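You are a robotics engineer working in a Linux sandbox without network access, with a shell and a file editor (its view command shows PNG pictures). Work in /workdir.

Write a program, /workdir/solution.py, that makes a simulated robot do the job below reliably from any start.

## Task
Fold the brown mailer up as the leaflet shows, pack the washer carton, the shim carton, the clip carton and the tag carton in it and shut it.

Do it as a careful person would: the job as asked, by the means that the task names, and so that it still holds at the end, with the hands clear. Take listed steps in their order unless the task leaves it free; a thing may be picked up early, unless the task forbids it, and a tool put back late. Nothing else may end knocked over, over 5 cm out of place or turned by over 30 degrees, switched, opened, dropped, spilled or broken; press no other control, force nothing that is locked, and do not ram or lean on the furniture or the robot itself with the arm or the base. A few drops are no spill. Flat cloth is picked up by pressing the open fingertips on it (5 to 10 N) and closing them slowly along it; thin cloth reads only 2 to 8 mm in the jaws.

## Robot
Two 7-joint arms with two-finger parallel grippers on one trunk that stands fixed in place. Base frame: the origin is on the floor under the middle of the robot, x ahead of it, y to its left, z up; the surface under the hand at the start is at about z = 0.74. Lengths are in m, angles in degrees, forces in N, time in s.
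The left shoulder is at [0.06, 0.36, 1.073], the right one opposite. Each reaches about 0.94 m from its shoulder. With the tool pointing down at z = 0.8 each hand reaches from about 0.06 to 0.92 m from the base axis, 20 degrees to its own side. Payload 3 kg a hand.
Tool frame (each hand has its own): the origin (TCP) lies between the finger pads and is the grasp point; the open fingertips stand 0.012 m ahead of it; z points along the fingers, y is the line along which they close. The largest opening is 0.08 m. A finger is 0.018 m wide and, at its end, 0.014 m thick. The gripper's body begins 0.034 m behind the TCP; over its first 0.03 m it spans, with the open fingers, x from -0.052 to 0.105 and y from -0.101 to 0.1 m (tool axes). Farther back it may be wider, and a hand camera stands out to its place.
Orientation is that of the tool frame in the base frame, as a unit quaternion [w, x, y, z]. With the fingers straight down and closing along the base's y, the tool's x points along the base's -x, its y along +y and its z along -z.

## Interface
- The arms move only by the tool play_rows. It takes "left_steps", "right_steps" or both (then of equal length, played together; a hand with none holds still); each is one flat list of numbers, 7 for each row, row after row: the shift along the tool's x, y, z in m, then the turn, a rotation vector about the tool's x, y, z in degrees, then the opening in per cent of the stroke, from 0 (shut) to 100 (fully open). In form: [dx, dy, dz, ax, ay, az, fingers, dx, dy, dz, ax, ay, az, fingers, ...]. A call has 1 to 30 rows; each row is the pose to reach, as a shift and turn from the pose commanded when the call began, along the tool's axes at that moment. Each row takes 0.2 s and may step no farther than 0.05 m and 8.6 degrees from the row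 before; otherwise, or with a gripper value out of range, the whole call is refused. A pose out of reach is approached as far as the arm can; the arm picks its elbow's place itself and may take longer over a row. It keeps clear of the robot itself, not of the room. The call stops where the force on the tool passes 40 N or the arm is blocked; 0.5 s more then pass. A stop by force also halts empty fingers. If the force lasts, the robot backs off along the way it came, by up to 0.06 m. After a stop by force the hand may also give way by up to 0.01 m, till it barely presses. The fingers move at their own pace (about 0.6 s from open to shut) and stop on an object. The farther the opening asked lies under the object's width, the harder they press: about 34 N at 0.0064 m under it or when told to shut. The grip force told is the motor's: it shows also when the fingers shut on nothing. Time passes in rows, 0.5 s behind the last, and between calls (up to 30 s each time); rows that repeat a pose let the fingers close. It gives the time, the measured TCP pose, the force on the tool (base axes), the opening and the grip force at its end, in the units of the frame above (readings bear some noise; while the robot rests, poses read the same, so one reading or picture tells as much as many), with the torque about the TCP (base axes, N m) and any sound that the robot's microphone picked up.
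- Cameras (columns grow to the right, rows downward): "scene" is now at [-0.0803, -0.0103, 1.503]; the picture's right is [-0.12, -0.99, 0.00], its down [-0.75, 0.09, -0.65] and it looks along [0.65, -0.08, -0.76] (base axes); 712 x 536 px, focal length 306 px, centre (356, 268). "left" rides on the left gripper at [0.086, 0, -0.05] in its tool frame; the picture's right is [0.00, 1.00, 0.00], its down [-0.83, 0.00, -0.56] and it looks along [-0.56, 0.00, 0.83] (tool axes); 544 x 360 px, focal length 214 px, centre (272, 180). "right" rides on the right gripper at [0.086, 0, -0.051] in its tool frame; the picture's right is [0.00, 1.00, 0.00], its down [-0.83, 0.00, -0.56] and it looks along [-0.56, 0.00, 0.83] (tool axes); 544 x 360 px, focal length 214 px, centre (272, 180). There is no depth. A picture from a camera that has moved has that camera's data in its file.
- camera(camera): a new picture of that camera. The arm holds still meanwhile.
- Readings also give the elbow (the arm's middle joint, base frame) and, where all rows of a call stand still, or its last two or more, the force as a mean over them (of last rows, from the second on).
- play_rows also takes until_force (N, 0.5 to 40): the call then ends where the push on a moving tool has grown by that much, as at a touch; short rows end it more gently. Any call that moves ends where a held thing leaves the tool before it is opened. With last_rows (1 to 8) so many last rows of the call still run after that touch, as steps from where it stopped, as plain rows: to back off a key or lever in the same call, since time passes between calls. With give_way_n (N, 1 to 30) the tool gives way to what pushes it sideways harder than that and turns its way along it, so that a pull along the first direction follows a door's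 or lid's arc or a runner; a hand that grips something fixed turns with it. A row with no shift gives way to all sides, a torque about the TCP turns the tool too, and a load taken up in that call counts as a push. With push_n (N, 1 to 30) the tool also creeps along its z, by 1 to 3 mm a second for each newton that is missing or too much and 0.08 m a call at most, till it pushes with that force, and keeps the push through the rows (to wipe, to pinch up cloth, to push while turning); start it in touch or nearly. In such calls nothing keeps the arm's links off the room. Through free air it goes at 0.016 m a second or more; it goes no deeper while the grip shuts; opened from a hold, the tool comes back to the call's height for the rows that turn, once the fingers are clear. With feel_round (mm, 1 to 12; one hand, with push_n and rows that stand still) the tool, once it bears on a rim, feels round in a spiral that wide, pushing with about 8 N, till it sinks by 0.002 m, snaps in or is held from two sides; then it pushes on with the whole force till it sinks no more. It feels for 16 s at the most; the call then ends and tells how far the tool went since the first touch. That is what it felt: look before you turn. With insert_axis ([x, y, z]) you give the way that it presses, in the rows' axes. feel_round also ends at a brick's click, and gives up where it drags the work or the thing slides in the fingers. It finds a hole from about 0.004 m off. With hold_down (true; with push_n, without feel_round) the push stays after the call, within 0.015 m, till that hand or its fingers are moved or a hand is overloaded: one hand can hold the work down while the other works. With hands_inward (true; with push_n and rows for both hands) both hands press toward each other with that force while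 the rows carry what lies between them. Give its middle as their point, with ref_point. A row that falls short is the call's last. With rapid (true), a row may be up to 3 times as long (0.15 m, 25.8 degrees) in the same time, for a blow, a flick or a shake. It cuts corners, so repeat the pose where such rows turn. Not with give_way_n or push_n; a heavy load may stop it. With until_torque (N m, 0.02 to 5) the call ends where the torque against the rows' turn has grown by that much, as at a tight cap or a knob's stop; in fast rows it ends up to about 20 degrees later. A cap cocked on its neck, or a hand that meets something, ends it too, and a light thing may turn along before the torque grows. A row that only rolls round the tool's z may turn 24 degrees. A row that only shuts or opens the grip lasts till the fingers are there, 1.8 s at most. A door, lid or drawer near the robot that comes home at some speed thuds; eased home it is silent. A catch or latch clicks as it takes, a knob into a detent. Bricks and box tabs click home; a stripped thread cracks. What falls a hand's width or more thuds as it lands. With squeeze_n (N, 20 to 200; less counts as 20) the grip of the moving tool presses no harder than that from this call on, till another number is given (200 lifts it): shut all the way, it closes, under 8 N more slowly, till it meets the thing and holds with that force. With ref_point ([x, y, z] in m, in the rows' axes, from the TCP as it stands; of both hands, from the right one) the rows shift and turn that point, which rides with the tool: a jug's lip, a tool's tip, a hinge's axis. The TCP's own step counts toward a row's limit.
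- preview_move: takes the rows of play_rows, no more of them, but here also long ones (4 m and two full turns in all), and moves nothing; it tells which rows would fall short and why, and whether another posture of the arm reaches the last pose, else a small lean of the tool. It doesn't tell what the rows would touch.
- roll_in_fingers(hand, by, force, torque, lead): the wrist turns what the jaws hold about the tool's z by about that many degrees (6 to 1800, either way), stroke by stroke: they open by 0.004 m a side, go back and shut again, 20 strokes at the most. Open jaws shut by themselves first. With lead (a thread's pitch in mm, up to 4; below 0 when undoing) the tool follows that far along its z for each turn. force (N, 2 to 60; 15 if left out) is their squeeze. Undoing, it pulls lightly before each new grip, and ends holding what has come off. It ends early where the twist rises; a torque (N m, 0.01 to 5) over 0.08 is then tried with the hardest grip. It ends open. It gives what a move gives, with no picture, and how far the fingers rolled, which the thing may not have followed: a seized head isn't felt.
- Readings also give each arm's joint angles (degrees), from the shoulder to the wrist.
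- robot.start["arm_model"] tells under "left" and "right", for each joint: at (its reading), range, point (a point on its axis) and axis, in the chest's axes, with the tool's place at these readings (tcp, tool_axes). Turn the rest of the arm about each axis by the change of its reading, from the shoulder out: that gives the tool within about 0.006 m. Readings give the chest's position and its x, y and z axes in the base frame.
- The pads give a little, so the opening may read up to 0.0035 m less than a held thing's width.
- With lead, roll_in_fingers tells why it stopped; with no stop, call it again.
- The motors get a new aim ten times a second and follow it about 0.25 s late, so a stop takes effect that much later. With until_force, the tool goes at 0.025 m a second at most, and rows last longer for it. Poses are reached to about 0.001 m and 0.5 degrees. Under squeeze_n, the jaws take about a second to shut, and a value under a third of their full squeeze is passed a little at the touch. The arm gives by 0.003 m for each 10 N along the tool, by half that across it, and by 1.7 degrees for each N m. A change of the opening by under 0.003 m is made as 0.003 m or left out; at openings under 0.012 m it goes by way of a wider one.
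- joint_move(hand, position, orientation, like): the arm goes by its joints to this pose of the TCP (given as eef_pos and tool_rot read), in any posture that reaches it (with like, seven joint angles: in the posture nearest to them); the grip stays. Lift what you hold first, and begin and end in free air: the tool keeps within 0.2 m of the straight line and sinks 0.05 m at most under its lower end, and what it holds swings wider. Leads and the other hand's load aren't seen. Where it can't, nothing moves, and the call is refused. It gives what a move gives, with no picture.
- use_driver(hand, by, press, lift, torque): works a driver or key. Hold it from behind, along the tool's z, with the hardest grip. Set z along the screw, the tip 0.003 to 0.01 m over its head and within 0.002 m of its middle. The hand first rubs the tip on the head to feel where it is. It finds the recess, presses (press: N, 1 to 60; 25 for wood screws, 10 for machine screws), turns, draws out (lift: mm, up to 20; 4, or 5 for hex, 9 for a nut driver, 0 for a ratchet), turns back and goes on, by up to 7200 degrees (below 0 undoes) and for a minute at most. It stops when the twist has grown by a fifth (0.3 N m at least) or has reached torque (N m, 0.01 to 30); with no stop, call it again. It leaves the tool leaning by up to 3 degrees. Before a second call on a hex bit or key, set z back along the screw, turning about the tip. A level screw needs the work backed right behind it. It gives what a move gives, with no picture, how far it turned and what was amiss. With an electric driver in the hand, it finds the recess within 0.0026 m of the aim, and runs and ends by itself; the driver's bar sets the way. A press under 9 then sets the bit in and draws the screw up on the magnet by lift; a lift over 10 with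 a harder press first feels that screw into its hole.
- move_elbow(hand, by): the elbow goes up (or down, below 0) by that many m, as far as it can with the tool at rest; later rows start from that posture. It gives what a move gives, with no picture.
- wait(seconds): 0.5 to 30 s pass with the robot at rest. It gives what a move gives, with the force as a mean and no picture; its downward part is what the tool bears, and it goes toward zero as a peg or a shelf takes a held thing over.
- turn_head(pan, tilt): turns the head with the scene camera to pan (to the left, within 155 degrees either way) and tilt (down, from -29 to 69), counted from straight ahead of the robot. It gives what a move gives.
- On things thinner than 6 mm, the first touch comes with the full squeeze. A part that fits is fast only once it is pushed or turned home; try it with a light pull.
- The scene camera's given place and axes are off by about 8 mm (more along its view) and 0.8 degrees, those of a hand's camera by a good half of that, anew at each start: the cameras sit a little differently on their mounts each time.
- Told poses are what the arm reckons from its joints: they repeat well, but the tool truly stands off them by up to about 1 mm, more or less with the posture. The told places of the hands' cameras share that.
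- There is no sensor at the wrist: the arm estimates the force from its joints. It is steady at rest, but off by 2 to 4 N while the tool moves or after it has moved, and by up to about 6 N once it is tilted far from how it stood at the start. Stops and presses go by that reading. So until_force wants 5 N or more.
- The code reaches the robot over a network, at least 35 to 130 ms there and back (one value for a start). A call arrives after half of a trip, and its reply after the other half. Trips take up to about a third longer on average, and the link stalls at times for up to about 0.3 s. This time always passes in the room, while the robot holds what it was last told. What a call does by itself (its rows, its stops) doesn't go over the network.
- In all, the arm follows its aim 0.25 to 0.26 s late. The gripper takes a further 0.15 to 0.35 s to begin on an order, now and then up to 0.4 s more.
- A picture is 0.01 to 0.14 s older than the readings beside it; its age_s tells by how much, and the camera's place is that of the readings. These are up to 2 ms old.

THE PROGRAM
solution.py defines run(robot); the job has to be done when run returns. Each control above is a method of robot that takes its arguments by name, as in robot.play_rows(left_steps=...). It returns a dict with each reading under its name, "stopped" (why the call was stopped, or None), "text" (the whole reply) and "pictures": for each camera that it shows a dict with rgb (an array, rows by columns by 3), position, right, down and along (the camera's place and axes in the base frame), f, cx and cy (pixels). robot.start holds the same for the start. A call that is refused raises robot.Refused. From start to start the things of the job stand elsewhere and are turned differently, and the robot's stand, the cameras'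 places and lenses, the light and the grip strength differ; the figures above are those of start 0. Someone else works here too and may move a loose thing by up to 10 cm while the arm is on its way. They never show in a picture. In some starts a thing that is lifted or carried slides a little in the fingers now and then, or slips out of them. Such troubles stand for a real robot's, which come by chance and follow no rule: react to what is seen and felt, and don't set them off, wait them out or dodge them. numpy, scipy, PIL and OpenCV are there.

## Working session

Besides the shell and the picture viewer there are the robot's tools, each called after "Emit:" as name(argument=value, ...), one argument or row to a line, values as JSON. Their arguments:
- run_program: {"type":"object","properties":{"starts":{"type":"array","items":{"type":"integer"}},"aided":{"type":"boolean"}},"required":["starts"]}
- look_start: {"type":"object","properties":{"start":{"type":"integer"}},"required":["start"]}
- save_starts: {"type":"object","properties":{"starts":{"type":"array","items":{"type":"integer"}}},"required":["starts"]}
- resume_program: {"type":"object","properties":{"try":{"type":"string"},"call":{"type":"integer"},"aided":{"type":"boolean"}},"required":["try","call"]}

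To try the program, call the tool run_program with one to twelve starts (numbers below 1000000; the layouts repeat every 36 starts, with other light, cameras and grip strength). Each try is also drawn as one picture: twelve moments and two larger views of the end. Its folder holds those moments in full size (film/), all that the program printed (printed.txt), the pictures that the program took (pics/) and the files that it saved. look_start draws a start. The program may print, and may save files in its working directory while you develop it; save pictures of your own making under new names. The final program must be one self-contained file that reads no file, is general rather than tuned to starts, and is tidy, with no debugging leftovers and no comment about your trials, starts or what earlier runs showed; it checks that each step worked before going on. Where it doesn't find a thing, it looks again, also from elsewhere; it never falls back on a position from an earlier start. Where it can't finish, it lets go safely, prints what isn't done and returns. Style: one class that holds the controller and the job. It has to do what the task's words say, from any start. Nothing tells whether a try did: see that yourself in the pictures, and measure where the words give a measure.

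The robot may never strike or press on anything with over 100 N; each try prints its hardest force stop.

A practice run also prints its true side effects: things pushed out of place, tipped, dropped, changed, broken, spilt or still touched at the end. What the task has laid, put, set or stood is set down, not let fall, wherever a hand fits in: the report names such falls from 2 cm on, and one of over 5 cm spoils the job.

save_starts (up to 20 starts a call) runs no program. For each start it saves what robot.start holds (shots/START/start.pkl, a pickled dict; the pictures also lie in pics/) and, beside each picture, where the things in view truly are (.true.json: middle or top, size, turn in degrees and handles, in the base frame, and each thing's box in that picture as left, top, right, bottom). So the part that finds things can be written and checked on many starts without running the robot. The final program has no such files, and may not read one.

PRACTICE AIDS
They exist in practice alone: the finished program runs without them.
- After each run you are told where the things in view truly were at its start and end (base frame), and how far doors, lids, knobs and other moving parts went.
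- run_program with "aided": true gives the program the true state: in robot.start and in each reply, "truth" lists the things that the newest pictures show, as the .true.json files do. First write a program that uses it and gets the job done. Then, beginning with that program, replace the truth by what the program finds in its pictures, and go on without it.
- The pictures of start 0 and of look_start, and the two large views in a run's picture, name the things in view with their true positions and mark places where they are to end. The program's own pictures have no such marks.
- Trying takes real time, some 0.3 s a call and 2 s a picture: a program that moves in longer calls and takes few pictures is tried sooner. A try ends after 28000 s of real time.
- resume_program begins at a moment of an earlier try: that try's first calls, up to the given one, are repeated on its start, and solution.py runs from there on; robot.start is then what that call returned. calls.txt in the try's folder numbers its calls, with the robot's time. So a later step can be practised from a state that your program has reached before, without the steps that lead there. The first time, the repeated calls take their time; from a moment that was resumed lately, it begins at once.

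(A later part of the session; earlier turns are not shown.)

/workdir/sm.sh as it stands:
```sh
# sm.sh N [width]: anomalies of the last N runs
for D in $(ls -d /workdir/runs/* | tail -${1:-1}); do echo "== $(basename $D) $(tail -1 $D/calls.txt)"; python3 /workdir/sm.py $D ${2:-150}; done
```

Emit:
run_program(
  starts=[120,121,122,123,124,125,126,127,128,129],
  aided=true,
)

```text
start 120: the program ran to its end; ended at 1022 s after 513 calls; force stops 0; side effects: none; picture: runs/081_start120/film.png
truly, at the start (base frame, m): brown mailer middle [0.6, 0.134, 0.741], turned -138.0 degrees; washer carton middle [0.493, 0.353, 0.749], turned -142.0 degrees; brown mailer inside top [0.603, 0.131, 0.743], turned -138.0 degrees; shim carton middle [0.636, 0.397, 0.749], turned -179.0 degrees; clip carton middle [0.782, -0.192, 0.749], turned -172.0 degrees; tag carton middle [0.65, -0.228, 0.749], turned 39.0 degrees; brown mailer right inner wall middle [0.452, 0.0, 0.741], turned to 0.0 degrees (shut 90.0, open 0.0); brown mailer right wall top middle [0.478, 0.023, 0.741], turned to 0.0 degrees (shut 90.0, open 0.0); brown mailer right back ear middle [0.57, -0.014, 0.741], turned to 0.0 degrees (shut 90.0, open 0.0); brown mailer right outer wall middle [0.504, 0.046, 0.741], turned to -0.0 degrees (shut 90.0, open 0.0); brown mailer right lid wing middle [0.639, -0.074, 0.741], turned to 0.0 degrees (shut 90.0, open 0.0); brown mailer right front ear middle [0.45, 0.119, 0.741], turned to -0.0 degrees (shut 90.0, open 0.0); brown mailer back wall middle [0.661, 0.066, 0.741], turned to -0.0 degrees (shut 90.0, open 0.0); brown mailer front wall middle [0.54, 0.201, 0.741], turned to 0.0 degrees (shut 90.0, open 0.0); brown mailer left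 front ear middle [0.63, 0.281, 0.741], turned to -0.0 degrees (shut 90.0, open 0.0); knurled nut middle [0.538, -0.315, 0.749], turned -90.0 degrees
truly, at the end (base frame, m): thick washer middle [0.538, -0.385, 0.744], turned -90.0 degrees; knurled nut middle [0.538, -0.315, 0.749], turned -90.0 degrees; brown mailer left wall top middle [0.514, 0.188, 0.805], turned to 85.8 degrees (shut 90.0, open 0.0); die holder middle [0.493, -0.56, 0.749], turned -90.0 degrees; brown mailer left outer wall middle [0.514, 0.192, 0.773], turned to 89.6 degrees (shut 90.0, open 0.0); brown mailer left inner wall middle [0.514, 0.185, 0.774], turned to 93.5 degrees (shut 90.0, open 0.0); brown mailer left lid wing middle [0.516, 0.176, 0.78], turned to 100.4 degrees (shut 90.0, open 0.0); clamp strap middle [0.613, -0.35, 0.746], turned -90.0 degrees; brown mailer lid middle [0.517, 0.093, 0.803], turned to 91.5 degrees (shut 90.0, open 0.0); brown mailer front wall middle [0.456, 0.093, 0.773], turned to 89.9 degrees (shut 90.0, open 0.0); slotted bolster middle [0.639, -0.56, 0.76], turned -90.0 degrees; tee bolt middle [0.698, -0.385, 0.776], turned -90.0 degrees; heel block middle [0.698, -0.32, 0.75], turned -90.0 degrees
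truly, parts that move: brown mailer right inner wall turns from 90 (shut) to 0 (open) degrees: 0 at the start, 0 to 119.2 on the way, 91.2 at the end; brown mailer right wall top turns from 90 (shut) to 0 (open) degrees: 0 at the start, 0 to 99.2 on the way, 88.1 at the end; brown mailer right back ear turns from 90 (shut) to 0 (open) degrees: 0 at the start, -66.7 to 156.5 on the way, 89.5 at the end; brown mailer right outer wall turns from 90 (shut) to 0 (open) degrees: -0 at the start, -0 to 90.4 on the way, 89.6 at the end; brown mailer right lid wing turns from 90 (shut) to 0 (open) degrees: 0 at the start, -10.6 to 167.8 on the way, 99.2 at the end; brown mailer right front ear turns from 90 (shut) to 0 (open) degrees: -0 at the start, -0 to 155.9 on the way, 89.5 at the end; brown mailer back wall turns from 90 (shut) to 0 (open) degrees: -0 at the start, -2.5 to 117.5 on the way, 89.8 at the end; brown mailer front wall turns from 90 (shut) to 0 (open) degrees: 0 at the start, 0 to 124.5 on the way, 89.9 at the end

start 121: the program ran to its end; ended at 826 s after 421 calls; force stops 0; side effects: none; picture: runs/081_start121/film.png
truly, at the start (base frame, m): brown mailer middle [0.533, -0.037, 0.741], turned -78.0 degrees; washer carton middle [0.523, 0.298, 0.749], turned -55.0 degrees; brown mailer inside top [0.537, -0.036, 0.743], turned -78.0 degrees; shim carton middle [0.706, 0.22, 0.749], turned -35.0 degrees; clip carton middle [0.406, -0.254, 0.749], turned 30.0 degrees; tag carton middle [0.653, -0.326, 0.749], turned 48.0 degrees; brown mailer left inner wall middle [0.493, 0.158, 0.741], turned to 0.0 degrees (shut 90.0, open 0.0); brown mailer left wall top middle [0.5, 0.124, 0.741], turned to 0.0 degrees (shut 90.0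, open 0.0); brown mailer left back ear middle [0.596, 0.1, 0.741], turned to 0.0 degrees (shut 90.0, open 0.0); brown mailer left outer wall middle [0.507, 0.09, 0.741], turned to -0.0 degrees (shut 90.0, open 0.0); brown mailer right wall top middle [0.567, -0.199, 0.741], turned to 0.0 degrees (shut 90.0, open 0.0); brown mailer right inner wall middle [0.574, -0.232, 0.741], turned to 0.0 degrees (shut 90.0, open 0.0); brown mailer right front ear middle [0.47, -0.174, 0.741], turned to -0.0 degrees (shut 90.0, open 0.0); brown mailer right outer wall middle [0.56, -0.164, 0.741], turned to -0.0 degrees (shut 90.0, open 0.0); brown mailer left lid wing middle [0.687, 0.107, 0.741], turned to 0.0 degrees (shut 90.0, open 0.0); brown mailer left front ear middle [0.421, 0.064, 0.741], turned to -0.0 degrees (shut 90.0, open 0.0)
truly, at the end (base frame, m): knurled nut middle [0.488, -0.415, 0.749], turned -90.0 degrees; thick washer middle [0.488, -0.485, 0.744], turned -90.0 degrees; clamp strap middle [0.563, -0.45, 0.746], turned -90.0 degrees; brown mailer right wall top middle [0.443, -0.1, 0.805], turned to 88.2 degrees (shut 90.0, open 0.0); brown mailer left wall top middle [0.438, 0.091, 0.805], turned to 85.8 degrees (shut 90.0, open 0.0); tee bolt middle [0.648, -0.485, 0.776], turned -90.0 degrees; heel block middle [0.648, -0.42, 0.75], turned -90.0 degrees; die holder middle [0.443, -0.66, 0.749], turned -90.0 degrees; brown mailer right outer wall middle [0.443, -0.103, 0.773], turned to 89.6 degrees (shut 90.0, open 0.0); brown mailer right inner wall middle [0.443, -0.096, 0.774], turned to 91.1 degrees (shut 90.0, open 0.0); brown mailer left outer wall middle [0.438, 0.094, 0.773], turned to 89.6 degrees (shut 90.0, open 0.0); brown mailer right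 lid wing middle [0.444, -0.087, 0.78], turned to 100.2 degrees (shut 90.0, open 0.0); brown mailer left inner wall middle [0.439, 0.087, 0.774], turned to 93.6 degrees (shut 90.0, open 0.0); brown mailer left lid wing middle [0.44, 0.078, 0.78], turned to 100.4 degrees (shut 90.0, open 0.0); slotted bolster middle [0.589, -0.66, 0.76], turned -90.0 degrees
truly, parts that move: brown mailer left inner wall turns from 90 (shut) to 0 (open) degrees: 0 at the start, 0 to 116.9 on the way, 93.6 at the end; brown mailer left wall top turns from 90 (shut) to 0 (open) degrees: 0 at the start, 0 to 99.2 on the way, 85.8 at the end; brown mailer left back ear turns from 90 (shut) to 0 (open) degrees: 0 at the start, -38.9 to 154.7 on the way, 89.5 at the end; brown mailer left outer wall turns from 90 (shut) to 0 (open) degrees: -0 at the start, -0.7 to 90.4 on the way, 89.6 at the end; brown mailer right wall top turns from 90 (shut) to 0 (open) degrees: 0 at the start, 0 to 99.1 on the way, 88.2 at the end; brown mailer right inner wall turns from 90 (shut) to 0 (open) degrees: 0 at the start, 0 to 113.1 on the way, 91.1 at the end; brown mailer right front ear turns from 90 (shut) to 0 (open) degrees: -0 at the start, -0 to 152.3 on the way, 89.5 at the end; brown mailer right outer wall turns from 90 (shut) to 0 (open) degrees: -0 at the start, -0 to 90.4 on the way, 89.6 at the end

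start 122: the program ran to its end; ended at 876 s after 456 calls; force stops 0; side effects: none; picture: runs/081_start122/film.png
truly, at the start (base frame, m): brown mailer middle [0.547, -0.051, 0.741], turned -100.0 degrees; washer carton middle [0.508, 0.28, 0.749], turned 44.0 degrees; brown mailer inside top [0.551, -0.052, 0.743], turned -100.0 degrees; shim carton middle [0.696, 0.218, 0.749], turned 118.0 degrees; clip carton middle [0.552, -0.331, 0.749], turned 167.0 degrees; tag carton middle [0.441, -0.325, 0.749], turned -82.0 degrees; knurled nut middle [0.538, -0.415, 0.749], turned -90.0 degrees; clamp strap middle [0.613, -0.45, 0.746], turned -90.0 degrees; brown mailer right inner wall middle [0.513, -0.248, 0.741], turned to 0.0 degrees (shut 90.0, open 0.0); heel block middle [0.698, -0.42, 0.75], turned -90.0 degrees; thick washer middle [0.538, -0.485, 0.744], turned -90.0 degrees; brown mailer right wall top middle [0.519, -0.214, 0.741], turned to 0.0 degrees (shut 90.0, open 0.0); tee bolt middle [0.698, -0.485, 0.776], turned -90.0 degrees; brown mailer left inner wall middle [0.58, 0.145, 0.741], turned to 0.0 degrees (shut 90.0, open 0.0); brown mailer right back ear middle [0.614, -0.186, 0.741], turned to 0.0 degrees (shut 90.0, open 0.0); brown mailer right outer wall middle [0.525, -0.179, 0.741], turned to -0.0 degrees (shut 90.0, open 0.0)
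truly, at the end (base frame, m): knurled nut middle [0.538, -0.415, 0.749], turned -90.0 degrees; thick washer middle [0.538, -0.485, 0.744], turned -90.0 degrees; clamp strap middle [0.613, -0.45, 0.746], turned -90.0 degrees; brown mailer right wall top middle [0.496, -0.116, 0.805], turned to 87.0 degrees (shut 90.0, open 0.0); brown mailer right outer wall middle [0.496, -0.12, 0.773], turned to 89.6 degrees (shut 90.0, open 0.0); die holder middle [0.493, -0.66, 0.749], turned -90.0 degrees; brown mailer right inner wall middle [0.496, -0.113, 0.774], turned to 92.3 degrees (shut 90.0, open 0.0); brown mailer right lid wing middle [0.497, -0.104, 0.78], turned to 99.1 degrees (shut 90.0, open 0.0); brown mailer left wall top middle [0.491, 0.074, 0.805], turned to 85.9 degrees (shut 90.0, open 0.0); tee bolt middle [0.698, -0.485, 0.776], turned -90.0 degrees; heel block middle [0.698, -0.42, 0.75], turned -90.0 degrees; brown mailer left outer wall middle [0.491, 0.077, 0.773], turned to 89.6 degrees (shut 90.0, open 0.0); brown mailer left inner wall middle [0.491, 0.07, 0.774], turned to 93.4 degrees (shut 90.0, open 0.0); brown mailer left lid wing middle [0.493, 0.062, 0.78], turned to 99.8 degrees (shut 90.0, open 0.0)
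truly, parts that move: brown mailer right inner wall turns from 90 (shut) to 0 (open) degrees: 0 at the start, 0 to 119.5 on the way, 92.3 at the end; brown mailer right wall top turns from 90 (shut) to 0 (open) degrees: 0 at the start, 0 to 99 on the way, 87 at the end; brown mailer left inner wall turns from 90 (shut) to 0 (open) degrees: 0 at the start, -0.1 to 119.6 on the way, 93.4 at the end; brown mailer right back ear turns from 90 (shut) to 0 (open) degrees: 0 at the start, -65.5 to 154.3 on the way, 89.5 at the end; brown mailer right outer wall turns from 90 (shut) to 0 (open) degrees: -0 at the start, -0 to 90.4 on the way, 89.6 at the end; brown mailer right lid wing turns from 90 (shut) to 0 (open) degrees: 0 at the start, -10.1 to 170.9 on the way, 99.1 at the end; brown mailer right front ear turns from 90 (shut) to 0 (open) degrees: -0 at the start, -0 to 156.3 on the way, 89.5 at the end; brown mailer front wall turns from 90 (shut) to 0 (open) degrees: 0 at the start, 0 to 124.7 on the way, 89.9 at the end

start 123: the program ran to its end; ended at 942 s after 489 calls; force stops 0; side effects: none; picture: runs/081_start123/film.png
truly, at the start (base frame, m): brown mailer middle [0.469, -0.012, 0.741], turned -88.0 degrees; washer carton middle [0.535, 0.314, 0.749], turned -96.0 degrees; brown mailer inside top [0.473, -0.012, 0.743], turned -88.0 degrees; shim carton middle [0.631, 0.207, 0.749], turned 78.0 degrees; clip carton middle [0.517, -0.325, 0.749], turned 48.0 degrees; tag carton middle [0.422, -0.324, 0.749], turned -59.0 degrees; brown mailer right back ear middle [0.562, -0.13, 0.741], turned to 0.0 degrees (shut 90.0, open 0.0); brown mailer right inner wall middle [0.476, -0.211, 0.741], turned to 0.0 degrees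 (shut 90.0, open 0.0); brown mailer right wall top middle [0.475, -0.177, 0.741], turned to 0.0 degrees (shut 90.0, open 0.0); brown mailer right lid wing middle [0.653, -0.115, 0.741], turned to 0.0 degrees (shut 90.0, open 0.0); brown mailer right outer wall middle [0.474, -0.142, 0.741], turned to -0.0 degrees (shut 90.0, open 0.0); brown mailer left lid wing middle [0.644, 0.105, 0.741], turned to 0.0 degrees (shut 90.0, open 0.0); heel block middle [0.648, -0.42, 0.75], turned -90.0 degrees; knurled nut middle [0.488, -0.415, 0.749], turned -90.0 degrees; brown mailer left back ear middle [0.553, 0.112, 0.741], turned to 0.0 degrees (shut 90.0, open 0.0); brown mailer back wall middle [0.559, -0.009, 0.741], turned to -0.0 degrees (shut 90.0, open 0.0)
truly, at the end (base frame, m): knurled nut middle [0.488, -0.415, 0.749], turned -90.0 degrees; thick washer middle [0.488, -0.485, 0.744], turned -90.0 degrees; clamp strap middle [0.563, -0.45, 0.746], turned -90.0 degrees; brown mailer right wall top middle [0.449, -0.097, 0.805], turned to 86.3 degrees (shut 90.0, open 0.0); brown mailer left wall top middle [0.453, 0.093, 0.805], turned to 84.6 degrees (shut 90.0, open 0.0); tee bolt middle [0.648, -0.485, 0.776], turned -90.0 degrees; heel block middle [0.648, -0.42, 0.75], turned -90.0 degrees; die holder middle [0.443, -0.66, 0.749], turned -90.0 degrees; brown mailer right outer wall middle [0.449, -0.101, 0.773], turned to 89.6 degrees (shut 90.0, open 0.0); brown mailer left outer wall middle [0.453, 0.096, 0.773], turned to 89.6 degrees (shut 90.0, open 0.0); brown mailer right inner wall middle [0.449, -0.094, 0.774], turned to 93.0 degrees (shut 90.0, open 0.0); brown mailer right lid wing middle [0.451, -0.085, 0.78], turned to 100.2 degrees (shut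 90.0, open 0.0); brown mailer left inner wall middle [0.453, 0.089, 0.774], turned to 94.7 degrees (shut 90.0, open 0.0); brown mailer left lid wing middle [0.454, 0.08, 0.78], turned to 101.0 degrees (shut 90.0, open 0.0); slotted bolster middle [0.589, -0.66, 0.76], turned -90.0 degrees
truly, parts that move: brown mailer right back ear turns from 90 (shut) to 0 (open) degrees: 0 at the start, -69.1 to 150 on the way, 89.5 at the end; brown mailer right inner wall turns from 90 (shut) to 0 (open) degrees: 0 at the start, 0 to 117.9 on the way, 93 at the end; brown mailer right wall top turns from 90 (shut) to 0 (open) degrees: 0 at the start, 0 to 99.2 on the way, 86.3 at the end; brown mailer right lid wing turns from 90 (shut) to 0 (open) degrees: 0 at the start, -12.1 to 169.2 on the way, 100.2 at the end; brown mailer right outer wall turns from 90 (shut) to 0 (open) degrees: -0 at the start, -0.1 to 90.4 on the way, 89.6 at the end; brown mailer left lid wing turns from 90 (shut) to 0 (open) degrees: 0 at the start, 0 to 170.4 on the way, 101 at the end; brown mailer left back ear turns from 90 (shut) to 0 (open) degrees: 0 at the start, -39.7 to 154.9 on the way, 89.5 at the end; brown mailer back wall turns from 90 (shut) to 0 (open) degrees: -0 at the start, -4.7 to 106.5 on the way, 89.7 at the end

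start 124: the program ran to its end; ended at 852 s after 428 calls; force stops 0; side effects: none; picture: runs/081_start124/film.png
truly, at the start (base frame, m): brown mailer middle [0.655, -0.077, 0.741], turned -151.0 degrees; washer carton middle [0.874, 0.176, 0.749], turned 67.0 degrees; brown mailer inside top [0.657, -0.081, 0.743], turned -151.0 degrees; shim carton middle [0.648, 0.186, 0.749], turned -143.0 degrees; clip carton middle [0.51, -0.335, 0.749], turned 11.0 degrees; tag carton middle [0.656, -0.395, 0.749], turned -57.0 degrees; knurled nut middle [0.588, -0.465, 0.749], turned -90.0 degrees; brown mailer right lid wing middle [0.647, -0.288, 0.741], turned to 0.0 degrees (shut 90.0, open 0.0); brown mailer right back ear middle [0.593, -0.214, 0.741], turned to 0.0 degrees (shut 90.0, open 0.0); thick washer middle [0.588, -0.535, 0.744], turned -90.0 degrees; brown mailer front wall middle [0.611, 0.001, 0.741], turned to 0.0 degrees (shut 90.0, open 0.0); clamp strap middle [0.663, -0.5, 0.746], turned -90.0 degrees; brown mailer left front ear middle [0.717, 0.06, 0.741], turned to -0.0 degrees (shut 90.0, open 0.0); brown mailer right inner wall middle [0.482, -0.175, 0.741], turned to 0.0 degrees (shut 90.0, open 0.0); brown mailer right wall top middle [0.512, -0.158, 0.741], turned to -0.0 degrees (shut 90.0, open 0.0); heel block middle [0.748, -0.47, 0.75], turned -90.0 degrees
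truly, at the end (base frame, m): knurled nut middle [0.588, -0.465, 0.749], turned -90.0 degrees; thick washer middle [0.588, -0.535, 0.744], turned -90.0 degrees; brown mailer right wall top middle [0.565, -0.138, 0.805], turned to 88.2 degrees (shut 90.0, open 0.0); brown mailer right outer wall middle [0.565, -0.142, 0.773], turned to 89.6 degrees (shut 90.0, open 0.0); brown mailer right inner wall middle [0.565, -0.135, 0.774], turned to 91.2 degrees (shut 90.0, open 0.0); brown mailer right lid wing middle [0.566, -0.127, 0.78], turned to 98.6 degrees (shut 90.0, open 0.0); clamp strap middle [0.663, -0.5, 0.746], turned -90.0 degrees
truly, parts that move: brown mailer right lid wing turns from 90 (shut) to 0 (open) degrees: 0 at the start, -9 to 168.3 on the way, 98.6 at the end; brown mailer right back ear turns from 90 (shut) to 0 (open) degrees: 0 at the start, -65.9 to 155.5 on the way, 89.5 at the end; brown mailer front wall turns from 90 (shut) to 0 (open) degrees: 0 at the start, 0 to 124.1 on the way, 89.9 at the end; brown mailer left front ear turns from 90 (shut) to 0 (open) degrees: -0 at the start, -0 to 150.9 on the way, 89.5 at the end; brown mailer right inner wall turns from 90 (shut) to 0 (open) degrees: 0 at the start, 0 to 113.8 on the way, 91.2 at the end; brown mailer right wall top turns from 90 (shut) to 0 (open) degrees: -0 at the start, -0 to 99.1 on the way, 88.2 at the end; brown mailer right outer wall turns from 90 (shut) to 0 (open) degrees: -0 at the start, -0 to 90.4 on the way, 89.6 at the end; brown mailer right front ear turns from 90 (shut) to 0 (open) degrees: -0 at the start, -0 to 155.2 on the way, 89.5 at the end

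start 125: the program ran to its end; ended at 919 s after 462 calls; force stops 0; side effects: none; picture: runs/081_start125/film.png
truly, at the start (base frame, m): brown mailer middle [0.555, -0.046, 0.741], turned -110.0 degrees; washer carton middle [0.809, 0.234, 0.749], turned 55.0 degrees; brown mailer inside top [0.559, -0.047, 0.743], turned -110.0 degrees; shim carton middle [0.684, 0.191, 0.749], turned -43.0 degrees; clip carton middle [0.456, -0.331, 0.749], turned 47.0 degrees; tag carton middle [0.706, -0.304, 0.749], turned 150.0 degrees; brown mailer left inner wall middle [0.623, 0.142, 0.741], turned to 0.0 degrees (shut 90.0, open 0.0); brown mailer left wall top middle [0.611, 0.11, 0.741], turned to 0.0 degrees (shut 90.0, open 0.0); brown mailer left outer wall middle [0.599, 0.077, 0.741], turned to -0.0 degrees (shut 90.0, open 0.0); brown mailer left front ear middle [0.512, 0.099, 0.741], turned to -0.0 degrees (shut 90.0, open 0.0); brown mailer left back ear middle [0.68, 0.038, 0.741], turned to 0.0 degrees (shut 90.0, open 0.0); brown mailer right inner wall middle [0.488, -0.233, 0.741], turned to 0.0 degrees (shut 90.0, open 0.0); brown mailer right wall top middle [0.499, -0.201, 0.741], turned to 0.0 degrees (shut 90.0, open 0.0); brown mailer left lid wing middle [0.762, -0.003, 0.741], turned to 0.0 degrees (shut 90.0, open 0.0); brown mailer right outer wall middle [0.511, -0.168, 0.741], turned to -0.0 degrees (shut 90.0, open 0.0); brown mailer front wall middle [0.47, -0.015, 0.741], turned to 0.0 degrees (shut 90.0, open 0.0)
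truly, at the end (base frame, m): knurled nut middle [0.538, -0.415, 0.749], turned -90.0 degrees; thick washer middle [0.538, -0.485, 0.744], turned -90.0 degrees; clamp strap middle [0.613, -0.45, 0.746], turned -90.0 degrees; brown mailer right wall top middle [0.501, -0.097, 0.805], turned to 87.0 degrees (shut 90.0, open 0.0); brown mailer left wall top middle [0.496, 0.093, 0.805], turned to 84.4 degrees (shut 90.0, open 0.0); die holder middle [0.493, -0.66, 0.749], turned -90.0 degrees; brown mailer right outer wall middle [0.501, -0.101, 0.773], turned to 89.6 degrees (shut 90.0, open 0.0); brown mailer left outer wall middle [0.496, 0.096, 0.773], turned to 89.6 degrees (shut 90.0, open 0.0); brown mailer right inner wall middle [0.501, -0.093, 0.774], turned to 92.3 degrees (shut 90.0, open 0.0); brown mailer left inner wall middle [0.496, 0.089, 0.774], turned to 94.9 degrees (shut 90.0, open 0.0); brown mailer right lid wing middle [0.502, -0.085, 0.78], turned to 100.2 degrees (shut 90.0, open 0.0); brown mailer left lid wing middle [0.498, 0.081, 0.78], turned to 100.0 degrees (shut 90.0, open 0.0); tee bolt middle [0.698, -0.485, 0.776], turned -90.0 degrees; heel block middle [0.698, -0.42, 0.75], turned -90.0 degrees
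truly, parts that move: brown mailer left inner wall turns from 90 (shut) to 0 (open) degrees: 0 at the start, 0 to 119 on the way, 94.9 at the end; brown mailer left wall top turns from 90 (shut) to 0 (open) degrees: 0 at the start, 0 to 99.3 on the way, 84.4 at the end; brown mailer left outer wall turns from 90 (shut) to 0 (open) degrees: -0 at the start, -0.5 to 90.4 on the way, 89.6 at the end; brown mailer left front ear turns from 90 (shut) to 0 (open) degrees: -0 at the start, -0 to 153 on the way, 89.5 at the end; brown mailer left back ear turns from 90 (shut) to 0 (open) degrees: 0 at the start, -38.3 to 152.7 on the way, 89.5 at the end; brown mailer right inner wall turns from 90 (shut) to 0 (open) degrees: 0 at the start, 0 to 116.3 on the way, 92.3 at the end; brown mailer right wall top turns from 90 (shut) to 0 (open) degrees: 0 at the start, 0 to 99.4 on the way, 87 at the end; brown mailer left lid wing turns from 90 (shut) to 0 (open) degrees: 0 at the start, 0 to 172 on the way, 100 at the end

start 126: the program ran to its end; ended at 817 s after 418 calls; force stops 0; side effects: none; picture: runs/081_start126/film.png
truly, at the start (base frame, m): brown mailer middle [0.508, -0.019, 0.741], turned -128.0 degrees; washer carton middle [0.421, 0.275, 0.749], turned -171.0 degrees; brown mailer inside top [0.511, -0.022, 0.743], turned -128.0 degrees; shim carton middle [0.672, 0.256, 0.749], turned -83.0 degrees; clip carton middle [0.662, -0.336, 0.749], turned -166.0 degrees; tag carton middle [0.509, -0.289, 0.749], turned -56.0 degrees; brown mailer right lid wing middle [0.583, -0.217, 0.741], turned to 0.0 degrees (shut 90.0, open 0.0); brown mailer right back ear middle [0.505, -0.17, 0.741], turned to 0.0 degrees (shut 90.0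, open 0.0); brown mailer left inner wall middle [0.629, 0.138, 0.741], turned to 0.0 degrees (shut 90.0, open 0.0); brown mailer left front ear middle [0.511, 0.131, 0.741], turned to -0.0 degrees (shut 90.0, open 0.0); brown mailer left wall top middle [0.608, 0.111, 0.741], turned to 0.0 degrees (shut 90.0, open 0.0); brown mailer left outer wall middle [0.587, 0.084, 0.741], turned to -0.0 degrees (shut 90.0, open 0.0); brown mailer lid middle [0.65, -0.129, 0.741], turned to -0.0 degrees (shut 90.0, open 0.0); brown mailer right wall top middle [0.407, -0.15, 0.741], turned to 0.0 degrees (shut 90.0, open 0.0); brown mailer right outer wall middle [0.429, -0.122, 0.741], turned to -0.0 degrees (shut 90.0, open 0.0); brown mailer right inner wall middle [0.386, -0.177, 0.741], turned to 0.0 degrees (shut 90.0, open 0.0)
truly, at the end (base frame, m): knurled nut middle [0.488, -0.465, 0.749], turned -90.0 degrees; brown mailer right wall top middle [0.438, -0.156, 0.805], turned to 87.7 degrees (shut 90.0, open 0.0); thick washer middle [0.488, -0.535, 0.744], turned -90.0 degrees; clamp strap middle [0.563, -0.5, 0.746], turned -90.0 degrees; brown mailer right outer wall middle [0.438, -0.16, 0.773], turned to 89.6 degrees (shut 90.0, open 0.0); brown mailer right inner wall middle [0.439, -0.152, 0.774], turned to 91.7 degrees (shut 90.0, open 0.0); brown mailer right lid wing middle [0.441, -0.144, 0.78], turned to 101.3 degrees (shut 90.0, open 0.0); heel block middle [0.648, -0.47, 0.75], turned -90.0 degrees; tee bolt middle [0.648, -0.535, 0.776], turned -90.0 degrees; brown mailer lid middle [0.446, -0.061, 0.803], turned to 91.5 degrees (shut 90.0, open 0.0); die holder middle [0.443, -0.71, 0.749], turned -90.0 degrees; brown mailer tuck flap middle [0.389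, -0.058, 0.773], turned to 88.1 degrees (shut 90.0, open 0.0); brown mailer front wall middle [0.386, -0.057, 0.773], turned to 90.0 degrees (shut 90.0, open 0.0); brown mailer left wall top middle [0.451, 0.034, 0.805], turned to 86.3 degrees (shut 90.0, open 0.0)
truly, parts that move: brown mailer right lid wing turns from 90 (shut) to 0 (open) degrees: 0 at the start, -12.4 to 172 on the way, 101.3 at the end; brown mailer right back ear turns from 90 (shut) to 0 (open) degrees: 0 at the start, -66.9 to 154.4 on the way, 89.5 at the end; brown mailer left inner wall turns from 90 (shut) to 0 (open) degrees: 0 at the start, 0 to 111.2 on the way, 93 at the end; brown mailer left front ear turns from 90 (shut) to 0 (open) degrees: -0 at the start, -0 to 153.6 on the way, 89.5 at the end; brown mailer left wall top turns from 90 (shut) to 0 (open) degrees: 0 at the start, 0 to 99.2 on the way, 86.3 at the end; brown mailer left outer wall turns from 90 (shut) to 0 (open) degrees: -0 at the start, -0 to 90.4 on the way, 89.6 at the end; brown mailer lid turns from 90 (shut) to 0 (open) degrees: -0 at the start, -74.5 to 91.5 on the way, 91.5 at the end; brown mailer right wall top turns from 90 (shut) to 0 (open) degrees: 0 at the start, 0 to 99.1 on the way, 87.7 at the end

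start 127: the program ran to its end; ended at 893 s after 457 calls; force stops 0; side effects: none; picture: runs/081_start127/film.png
truly, at the start (base frame, m): brown mailer middle [0.512, -0.021, 0.741], turned -74.0 degrees; washer carton middle [0.397, 0.273, 0.749], turned 117.0 degrees; brown mailer inside top [0.516, -0.019, 0.743], turned -74.0 degrees; shim carton middle [0.501, 0.356, 0.749], turned -126.0 degrees; clip carton middle [0.638, -0.276, 0.749], turned -126.0 degrees; tag carton middle [0.749, -0.17, 0.749], turned 164.0 degrees; brown mailer right front ear middle [0.46, -0.162, 0.741], turned to -0.0 degrees (shut 90.0, open 0.0); brown mailer right outer wall middle [0.548, -0.145, 0.741], turned to -0.0 degrees (shut 90.0, open 0.0); brown mailer right wall top middle [0.558, -0.179, 0.741], turned to 0.0 degrees (shut 90.0, open 0.0); brown mailer right inner wall middle [0.568, -0.212, 0.741], turned to 0.0 degrees (shut 90.0, open 0.0); brown mailer left lid wing middle [0.654, 0.136, 0.741], turned to 0.0 degrees (shut 90.0, open 0.0); brown mailer front wall middle [0.425, -0.046, 0.741], turned to 0.0 degrees (shut 90.0, open 0.0); brown mailer left back ear middle [0.563, 0.121, 0.741], turned to 0.0 degrees (shut 90.0, open 0.0); brown mailer right back ear middle [0.631, -0.112, 0.741], turned to 0.0 degrees (shut 90.0, open 0.0); knurled nut middle [0.488, -0.365, 0.749], turned -90.0 degrees; brown mailer left inner wall middle [0.456, 0.171, 0.741], turned to 0.0 degrees (shut 90.0, open 0.0)
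truly, at the end (base frame, m): knurled nut middle [0.488, -0.365, 0.749], turned -90.0 degrees; thick washer middle [0.488, -0.435, 0.744], turned -90.0 degrees; clamp strap middle [0.563, -0.4, 0.746], turned -90.0 degrees; brown mailer left wall top middle [0.442, 0.131, 0.805], turned to 85.4 degrees (shut 90.0, open 0.0); die holder middle [0.443, -0.61, 0.749], turned -90.0 degrees; brown mailer left outer wall middle [0.442, 0.134, 0.773], turned to 89.6 degrees (shut 90.0, open 0.0); brown mailer left inner wall middle [0.442, 0.127, 0.774], turned to 93.9 degrees (shut 90.0, open 0.0); tee bolt middle [0.648, -0.435, 0.776], turned -90.0 degrees; brown mailer left lid wing middle [0.443, 0.118, 0.78], turned to 100.3 degrees (shut 90.0, open 0.0); heel block middle [0.648, -0.37, 0.75], turned -90.0 degrees; slotted bolster middle [0.589, -0.61, 0.76], turned -90.0 degrees; brown mailer right wall top middle [0.443, -0.06, 0.805], turned to 86.6 degrees (shut 90.0, open 0.0); brown mailer right outer wall middle [0.443, -0.063, 0.773], turned to 89.6 degrees (shut 90.0, open 0.0); brown mailer lid middle [0.444, 0.036, 0.803], turned to 91.5 degrees (shut 90.0, open 0.0); brown mailer right inner wall middle [0.443, -0.056, 0.774], turned to 92.7 degrees (shut 90.0, open 0.0); brown mailer right lid wing middle [0.444, -0.048, 0.78], turned to 98.4 degrees (shut 90.0, open 0.0)
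truly, parts that move: brown mailer right front ear turns from 90 (shut) to 0 (open) degrees: -0 at the start, -0 to 154.2 on the way, 89.5 at the end; brown mailer right outer wall turns from 90 (shut) to 0 (open) degrees: -0 at the start, -0.7 to 90.4 on the way, 89.6 at the end; brown mailer right wall top turns from 90 (shut) to 0 (open) degrees: 0 at the start, -0.1 to 98.7 on the way, 86.6 at the end; brown mailer right inner wall turns from 90 (shut) to 0 (open) degrees: 0 at the start, -0.1 to 115.5 on the way, 92.7 at the end; brown mailer left lid wing turns from 90 (shut) to 0 (open) degrees: 0 at the start, 0 to 169.4 on the way, 100.3 at the end; brown mailer front wall turns from 90 (shut) to 0 (open) degrees: 0 at the start, 0 to 125.1 on the way, 89.8 at the end; brown mailer left back ear turns from 90 (shut) to 0 (open) degrees: 0 at the start, -36.2 to 155.9 on the way, 89.5 at the end; brown mailer right back ear turns from 90 (shut) to 0 (open) degrees: 0 at the start, -64.2 to 153.8 on the way, 89.5 at the end

start 128: the program ran to its end; ended at 863 s after 429 calls; force stops 0; side effects: none; picture: runs/081_start128/film.png
truly, at the start (base frame, m): brown mailer middle [0.592, 0.135, 0.741], turned -94.0 degrees; washer carton middle [0.625, 0.399, 0.749], turned -121.0 degrees; brown mailer inside top [0.596, 0.135, 0.743], turned -94.0 degrees; shim carton middle [0.724, 0.418, 0.749], turned -135.0 degrees; clip carton middle [0.568, -0.197, 0.749], turned 154.0 degrees; tag carton middle [0.724, -0.083, 0.749], turned -172.0 degrees; brown mailer right inner wall middle [0.579, -0.063, 0.741], turned to 0.0 degrees (shut 90.0, open 0.0); brown mailer left inner wall middle [0.606, 0.334, 0.741], turned to 0.0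 degrees (shut 90.0, open 0.0); brown mailer right wall top middle [0.581, -0.029, 0.741], turned to 0.0 degrees (shut 90.0, open 0.0); brown mailer left front ear middle [0.511, 0.262, 0.741], turned to -0.0 degrees (shut 90.0, open 0.0); brown mailer left wall top middle [0.603, 0.3, 0.741], turned to 0.0 degrees (shut 90.0, open 0.0); brown mailer right back ear middle [0.673, 0.008, 0.741], turned to 0.0 degrees (shut 90.0, open 0.0); brown mailer right outer wall middle [0.584, 0.006, 0.741], turned to -0.0 degrees (shut 90.0, open 0.0); brown mailer left outer wall middle [0.601, 0.265, 0.741], turned to -0.0 degrees (shut 90.0, open 0.0); brown mailer right lid wing middle [0.765, 0.013, 0.741], turned to 0.0 degrees (shut 90.0, open 0.0); brown mailer right front ear middle [0.495, 0.02, 0.741], turned to -0.0 degrees (shut 90.0, open 0.0)
truly, at the end (base frame, m): brown mailer left wall top middle [0.5, 0.192, 0.805], turned to 87.4 degrees (shut 90.0, open 0.0); thick washer middle [0.538, -0.385, 0.744], turned -90.0 degrees; knurled nut middle [0.538, -0.315, 0.749], turned -90.0 degrees; die holder middle [0.493, -0.56, 0.749], turned -90.0 degrees; brown mailer left outer wall middle [0.5, 0.195, 0.773], turned to 89.6 degrees (shut 90.0, open 0.0); brown mailer left inner wall middle [0.5, 0.188, 0.774], turned to 91.9 degrees (shut 90.0, open 0.0); brown mailer left lid wing middle [0.502, 0.18, 0.78], turned to 100.3 degrees (shut 90.0, open 0.0); clamp strap middle [0.613, -0.35, 0.746], turned -90.0 degrees; brown mailer lid middle [0.504, 0.097, 0.803], turned to 91.5 degrees (shut 90.0, open 0.0); brown mailer front wall middle [0.444, 0.095, 0.773], turned to 90.1 degrees (shut 90.0, open 0.0); slotted bolster middle [0.639, -0.56, 0.76], turned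 -90.0 degrees; tee bolt middle [0.698, -0.385, 0.776], turned -90.0 degrees; heel block middle [0.698, -0.32, 0.75], turned -90.0 degrees; brown mailer back wall middle [0.562, 0.099, 0.773], turned to 90.1 degrees (shut 90.0, open 0.0)
truly, parts that move: brown mailer right inner wall turns from 90 (shut) to 0 (open) degrees: 0 at the start, 0 to 119.6 on the way, 91.7 at the end; brown mailer left inner wall turns from 90 (shut) to 0 (open) degrees: 0 at the start, -0.1 to 119.8 on the way, 91.9 at the end; brown mailer right wall top turns from 90 (shut) to 0 (open) degrees: 0 at the start, 0 to 98.3 on the way, 87.6 at the end; brown mailer left front ear turns from 90 (shut) to 0 (open) degrees: -0 at the start, -0 to 152.8 on the way, 89.5 at the end; brown mailer left wall top turns from 90 (shut) to 0 (open) degrees: 0 at the start, -0.1 to 99.1 on the way, 87.4 at the end; brown mailer right back ear turns from 90 (shut) to 0 (open) degrees: 0 at the start, -70.8 to 155.8 on the way, 89.5 at the end; brown mailer right outer wall turns from 90 (shut) to 0 (open) degrees: -0 at the start, -0.8 to 90.4 on the way, 89.6 at the end; brown mailer left outer wall turns from 90 (shut) to 0 (open) degrees: -0 at the start, -0.1 to 90.4 on the way, 89.6 at the end

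start 129: the program ran to its end; ended at 502 s after 285 calls; force stops 9, the hardest at 40 N; side effects: none; picture: runs/081_start129/film.png
truly, at the start (base frame, m): brown mailer middle [0.56, -0.156, 0.741], turned -89.0 degrees; washer carton middle [0.611, 0.206, 0.749], turned -136.0 degrees; brown mailer inside top [0.564, -0.155, 0.743], turned -89.0 degrees; shim carton middle [0.459, 0.178, 0.749], turned -55.0 degrees; clip carton middle [0.423, -0.363, 0.749], turned 102.0 degrees; tag carton middle [0.765, -0.331, 0.749], turned -2.0 degrees; brown mailer right inner wall middle [0.565, -0.355, 0.741], turned to 0.0 degrees (shut 90.0, open 0.0); brown mailer right wall top middle [0.564, -0.32, 0.741], turned to 0.0 degrees (shut 90.0, open 0.0); brown mailer right outer wall middle [0.563, -0.285, 0.741], turned to -0.0 degrees (shut 90.0, open 0.0); brown mailer right front ear middle [0.474, -0.279, 0.741], turned to -0.0 degrees (shut 90.0, open 0.0); brown mailer left inner wall middle [0.555, 0.044, 0.741], turned to 0.0 degrees (shut 90.0, open 0.0); knurled nut middle [0.538, -0.515, 0.749], turned -90.0 degrees; brown mailer right back ear middle [0.652, -0.274, 0.741], turned to 0.0 degrees (shut 90.0, open 0.0); brown mailer left wall top middle [0.556, 0.009, 0.741], turned to 0.0 degrees (shut 90.0, open 0.0); clamp strap middle [0.613, -0.55, 0.746], turned -90.0 degrees; brown mailer left back ear middle [0.646, -0.032, 0.741], turned to 0.0 degrees (shut 90.0, open 0.0)
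truly, at the end (base frame, m): brown mailer middle [0.513, -0.11, 0.741], turned -93.0 degrees; washer carton middle [0.613, 0.232, 0.749], turned 180.0 degrees; brown mailer inside top [0.517, -0.11, 0.743], turned -93.0 degrees; shim carton middle [0.472, 0.232, 0.749], turned -2.0 degrees; clip carton middle [0.474, -0.428, 0.749], turned -180.0 degrees; tag carton middle [0.765, -0.331, 0.749], turned -2.0 degrees; brown mailer right lid wing middle [0.586, -0.224, 0.859], turned to -0.0 degrees (shut 90.0, open 0.0); brown mailer right wall top middle [0.508, -0.205, 0.805], turned to 89.8 degrees (shut 90.0, open 0.0); knurled nut middle [0.538, -0.515, 0.749], turned -90.0 degrees; brown mailer right outer wall middle [0.508, -0.208, 0.773], turned to 89.6 degrees (shut 90.0, open 0.0); brown mailer right inner wall middle [0.508, -0.201, 0.774], turned to 89.5 degrees (shut 90.0, open 0.0); brown mailer right back ear middle [0.54, -0.207, 0.771], turned to 89.5 degrees (shut 90.0, open 0.0); brown mailer tuck flap middle [0.622, -0.115, 0.938], turned to -0.0 degrees (shut 90.0, open 0.0); thick washer middle [0.538, -0.585, 0.744], turned -90.0 degrees; brown mailer lid middle [0.592, -0.114, 0.858], turned to -21.3 degrees (shut 90.0, open 0.0); brown mailer front wall middle [0.453, -0.107, 0.773], turned to 89.7 degrees (shut 90.0, open 0.0)
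truly, parts that move: brown mailer right inner wall turns from 90 (shut) to 0 (open) degrees: 0 at the start, 0 to 119.5 on the way, 89.5 at the end; brown mailer right wall top turns from 90 (shut) to 0 (open) degrees: 0 at the start, -0.5 to 94.9 on the way, 89.8 at the end; brown mailer right outer wall turns from 90 (shut) to 0 (open) degrees: -0 at the start, -0 to 90.4 on the way, 89.6 at the end; brown mailer right front ear turns from 90 (shut) to 0 (open) degrees: -0 at the start, -0 to 151.8 on the way, 89.5 at the end; brown mailer left inner wall turns from 90 (shut) to 0 (open) degrees: 0 at the start, -0.1 to 0 on the way, 0 at the end; brown mailer right back ear turns from 90 (shut) to 0 (open) degrees: 0 at the start, -62.9 to 153.7 on the way, 89.5 at the end; brown mailer left wall top turns from 90 (shut) to 0 (open) degrees: 0 at the start, -0.1 to 0 on the way, 0 at the end; brown mailer left back ear turns from 90 (shut) to 0 (open) degrees: 0 at the start, -34.1 to 155.2 on the way, 87.8 at the end
```

```bash
cd /workdir && sh sm.sh 10 150
```

```text
== 081_start120 513 1022.4 s joint_move
lock1 #190 False rwt=69 | lock1 #220 True rwt=89 | lock-1 #270 True lwt=89 rwt=89 | w#299c[-34,18,12]2 | s#318c[-35,-24,12]0 | c#340c[273,285,9]-67 | c#361c[272,290,9]-67 | c#380c[36,19,12]-1 | t#399c[35,-20,12]0 | shut #492  | shut #499 llw=100 l=92 rlw=99 tf=88 | read lid 86/92 | read lid 90/92 | The mailer is packed and shut.
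  least agree 49
== 081_start121 421 825.6 s joint_move
lock1 #161 True rwt=90 | lock-1 #211 True lwt=88 rwt=90 | w#241c[-34,20,12]1 | s#274c[-34,-24,12]0 | c#293c[36,19,12]-1 | t#311c[36,-25,12]0 | shut #408 llw=100 l=92 rlw=100 tf=88 | read lid 86/92 | read lid 89/92 | The mailer is packed and shut.
  least agree 51
== 081_start122 456 876.1 s joint_move
lock1 #181 True rwt=89 | lock-1 #243 True lwt=89 rwt=88 | w#272c[-34,21,12]-0 | s#306c[-34,-23,12]1 | c#326c[36,20,12]0 | t#344c[36,-19,12]-1 | shut #436  | shut #443 llw=100 l=92 rlw=99 tf=88 | read lid 86/92 | read lid 90/92 | The mailer is packed and shut.
  least agree 53
== 081_start123 489 942.2 s joint_move
   note #83 carry: {'stopped in row 5 (right hand)': "changed by as much as was asked; the commanded pose now lies on the row's line, as far along as  | lock1 #186 True rwt=89 | lock-1 #240 True lwt=88 rwt=89 | w#270c[-35,23,12]1 | s#304c[-36,-23,12]-0 | c#315c[324,131,9]88 | spot clip 0.17 traced [-57.5   9.9] -5 | c#320c[324,131,9]88 | c#340c[35,19,12]-1 | t#358c[34,-23,12]-1 | shut #469  | shut #476 llw=101 l=92 rlw=100 tf=88 | read lid 86/92 | read lid 90/92 | The mailer is packed and shut.
  least agree 56
== 081_start124 428 852.2 s joint_move
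lock1 #182 True rwt=89 | lock-1 #232 True lwt=87 rwt=89 | w#262c[-33,18,12]0 | s#280c[-33,-22,12]1 | c#299c[34,21,12]-1 | t#317c[35,-23,12]1 | shut #409  | shut #415 llw=100 l=92 rlw=99 tf=88 | read lid 86/92 | read lid 90/92 | The mailer is packed and shut.
  least agree 50
== 081_start125 462 918.5 s joint_move
lock1 #181 True rwt=89 | lock-1 #231 True lwt=88 rwt=89 | w#260c[-36,20,12]0 | spot shim 0.77 traced [-0.   0.8] -1 | s#294c[-36,-24,12]2 | c#313c[36,22,12]0 |    note #324 carry: {'stopped in row 13 (right hand)': "changed by as much as was asked; the commanded pose now lies on the row's line, as far along a | t#332c[37,-21,12]1 | read wing+ 108/100 | shut #449 llw=100 l=92 rlw=100 tf=88 | read lid 86/92 | read lid 89/92 | The mailer is packed and shut.
  least agree 46
== 081_start126 418 816.7 s joint_move
lock1 #164 True rwt=89 | lock-1 #222 True lwt=88 rwt=89 | w#251c[-35,20,12]-1 | s#269c[-35,-20,12]-0 | c#289c[35,23,12]-1 | t#307c[36,-21,12]1 | read wing+ 111/102 | read wing+ 111/102 | shut #398  | shut #405 llw=100 l=92 rlw=101 tf=88 | read lid 86/92 | read lid 90/92 | The mailer is packed and shut.
  least agree 41
== 081_start127 457 892.9 s joint_move
spot shim 0.08 traced [54.2 12.6] -2 | lock1 #182 True rwt=88 | lock-1 #240 True lwt=88 rwt=88 | w#270c[-36,22,12]3 | s#288c[-36,-19,12]-0 | c#308c[37,18,12]-0 | t#327c[34,-24,12]-0 | shut #444 llw=100 l=92 rlw=98 tf=88 | read lid 86/92 | read lid 90/92 | The mailer is packed and shut.
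  least agree 53
== 081_start128 429 863.4 s joint_move
lock1 #169 True rwt=88 | lock-1 #231 True lwt=90 rwt=88 | w#261c[-35,23,12]1 | s#279c[-35,-21,12]0 | c#299c[35,17,12]-0 | t#318c[36,-25,12]-0 | shut #409  | shut #416 llw=100 l=92 rlw=101 tf=88 | read lid 86/92 | read lid 90/92 | The mailer is packed and shut.
  least agree 53
== 081_start129 285 502.4 s joint_move
lock1 #177 True rwt=90 |    note #205 raise_side: {'stopped in row 4 (left hand)': 'passed its limit at 40 N'} | Setback: stopped in row 4 (left hand): passed its limit at 40 N ['side_wall', 'raise_side', 'move', 'move'] | 400 #211 recover[]->None hold[1.0, 69.9, 52.6] | m[2, -1, 3] 0 t1 bw=91 fw=90 l=-20 rbe=90 rfe=90 riw=89 row=90 rwt=90 |    note #214 raise_side: {'stopped in row 4 (left hand)': 'passed its limit at 40 N'} | Setback: stopped in row 4 (left hand): passed its limit at 40 N ['side_wall', 'raise_side', 'move', 'move'] | 411 #220 recover[]->None hold[1.0, 69.5, 52.1] | m[1, -1, 3] 0 t1 bw=91 fw=90 l=-20 rbe=90 rfe=90 riw=89 row=90 rwt=90 |    note #223 raise_side: {'stopped in row 4 (left hand)': 'passed its limit at 40 N'} | Setback: stopped in row 4 (left hand): passed its limit at 40 N ['side_wall', 'raise_side', 'move', 'move'] | 423 #229 recover[]->None hold[1.0, 69.2, 51.6] | m[0, -1, 2] 0 t0 bw=91 fw=90 l=-20 rbe=90 rfe=90 riw=89 row=90 rwt=90 |    note #232 raise_side: {'stopped in row 4 (left hand)': 'passed its limit at 40 N'} | Setback: stopped in row 4 (left hand): passed its limit at 40 N ['side_wall', 'raise_side', 'move', 'move'] | 435 #238 recover[]->None hold[1.0, 69.1, 51.3] | m[1, -1, 2] 0 t0 bw=91 fw=90 l=-20 rbe=90 rfe=90 riw=89 row=90 rwt=90 |    note #241 raise_side: {'stopped in row 4 (left hand)': 'passed its limit at 40 N'} | Setback: stopped in row 4 (left hand):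 passed its limit at 40 N ['side_wall', 'raise_side', 'move', 'move'] | 447 #247 recover[]->None hold[1.0, 69.4, 51.2] | m[1, -2, 2] 0 t0 bw=91 fw=90 l=-20 rbe=90 rfe=90 riw=90 row=90 rwt=90 |    note #250 raise_side: {'stopped in row 4 (left hand)': 'passed its limit at 40 N'} | Setback: stopped in row 4 (left hand): passed its limit at 40 N ['side_wall', 'raise_side', 'move', 'move'] | 459 #256 recover[]->None hold[1.0, 68.9, 50.9] | m[1, -1, 2] 0 t0 bw=91 fw=90 l=-20 rbe=90 rfe=90 riw=90 row=90 rwt=90 |    note #259 raise_side: {'stopped in row 4 (left hand)': 'passed its limit at 40 N'} | Setback: stopped in row 4 (left hand): passed its limit at 40 N ['side_wall', 'raise_side', 'move', 'move'] | 471 #265 recover[]->None hold[1.0, 68.7, 51.0] | m[1, -2, 2] -0 t0 bw=91 fw=90 l=-20 rbe=90 rfe=90 riw=90 row=90 rwt=90 |    note #268 raise_side: {'stopped in row 4 (left hand)': 'passed its limit at 40 N'} | Setback: stopped in row 4 (left hand): passed its limit at 40 N ['side_wall', 'raise_side', 'move', 'move'] | 483 #274 recover[]->None hold[1.0, 68.7, 50.9] | m[1, -1, 2] 0 t0 bw=91 fw=90 l=-20 rbe=90 rfe=90 riw=90 row=90 rwt=90 |    note #277 raise_side: {'stopped in row 4 (left hand)': 'passed its limit at 40 N'} | Setback: stopped in row 4 (left hand): passed its limit at 40 N ['side_wall', 'raise_side', 'move', 'move'] | STAGE 6 False #277 | Not done: locking the left side wall; letting go of the box; packing the washer carton; packing the shim carton; packing the clip carton; packing the 
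  least agree 52
```

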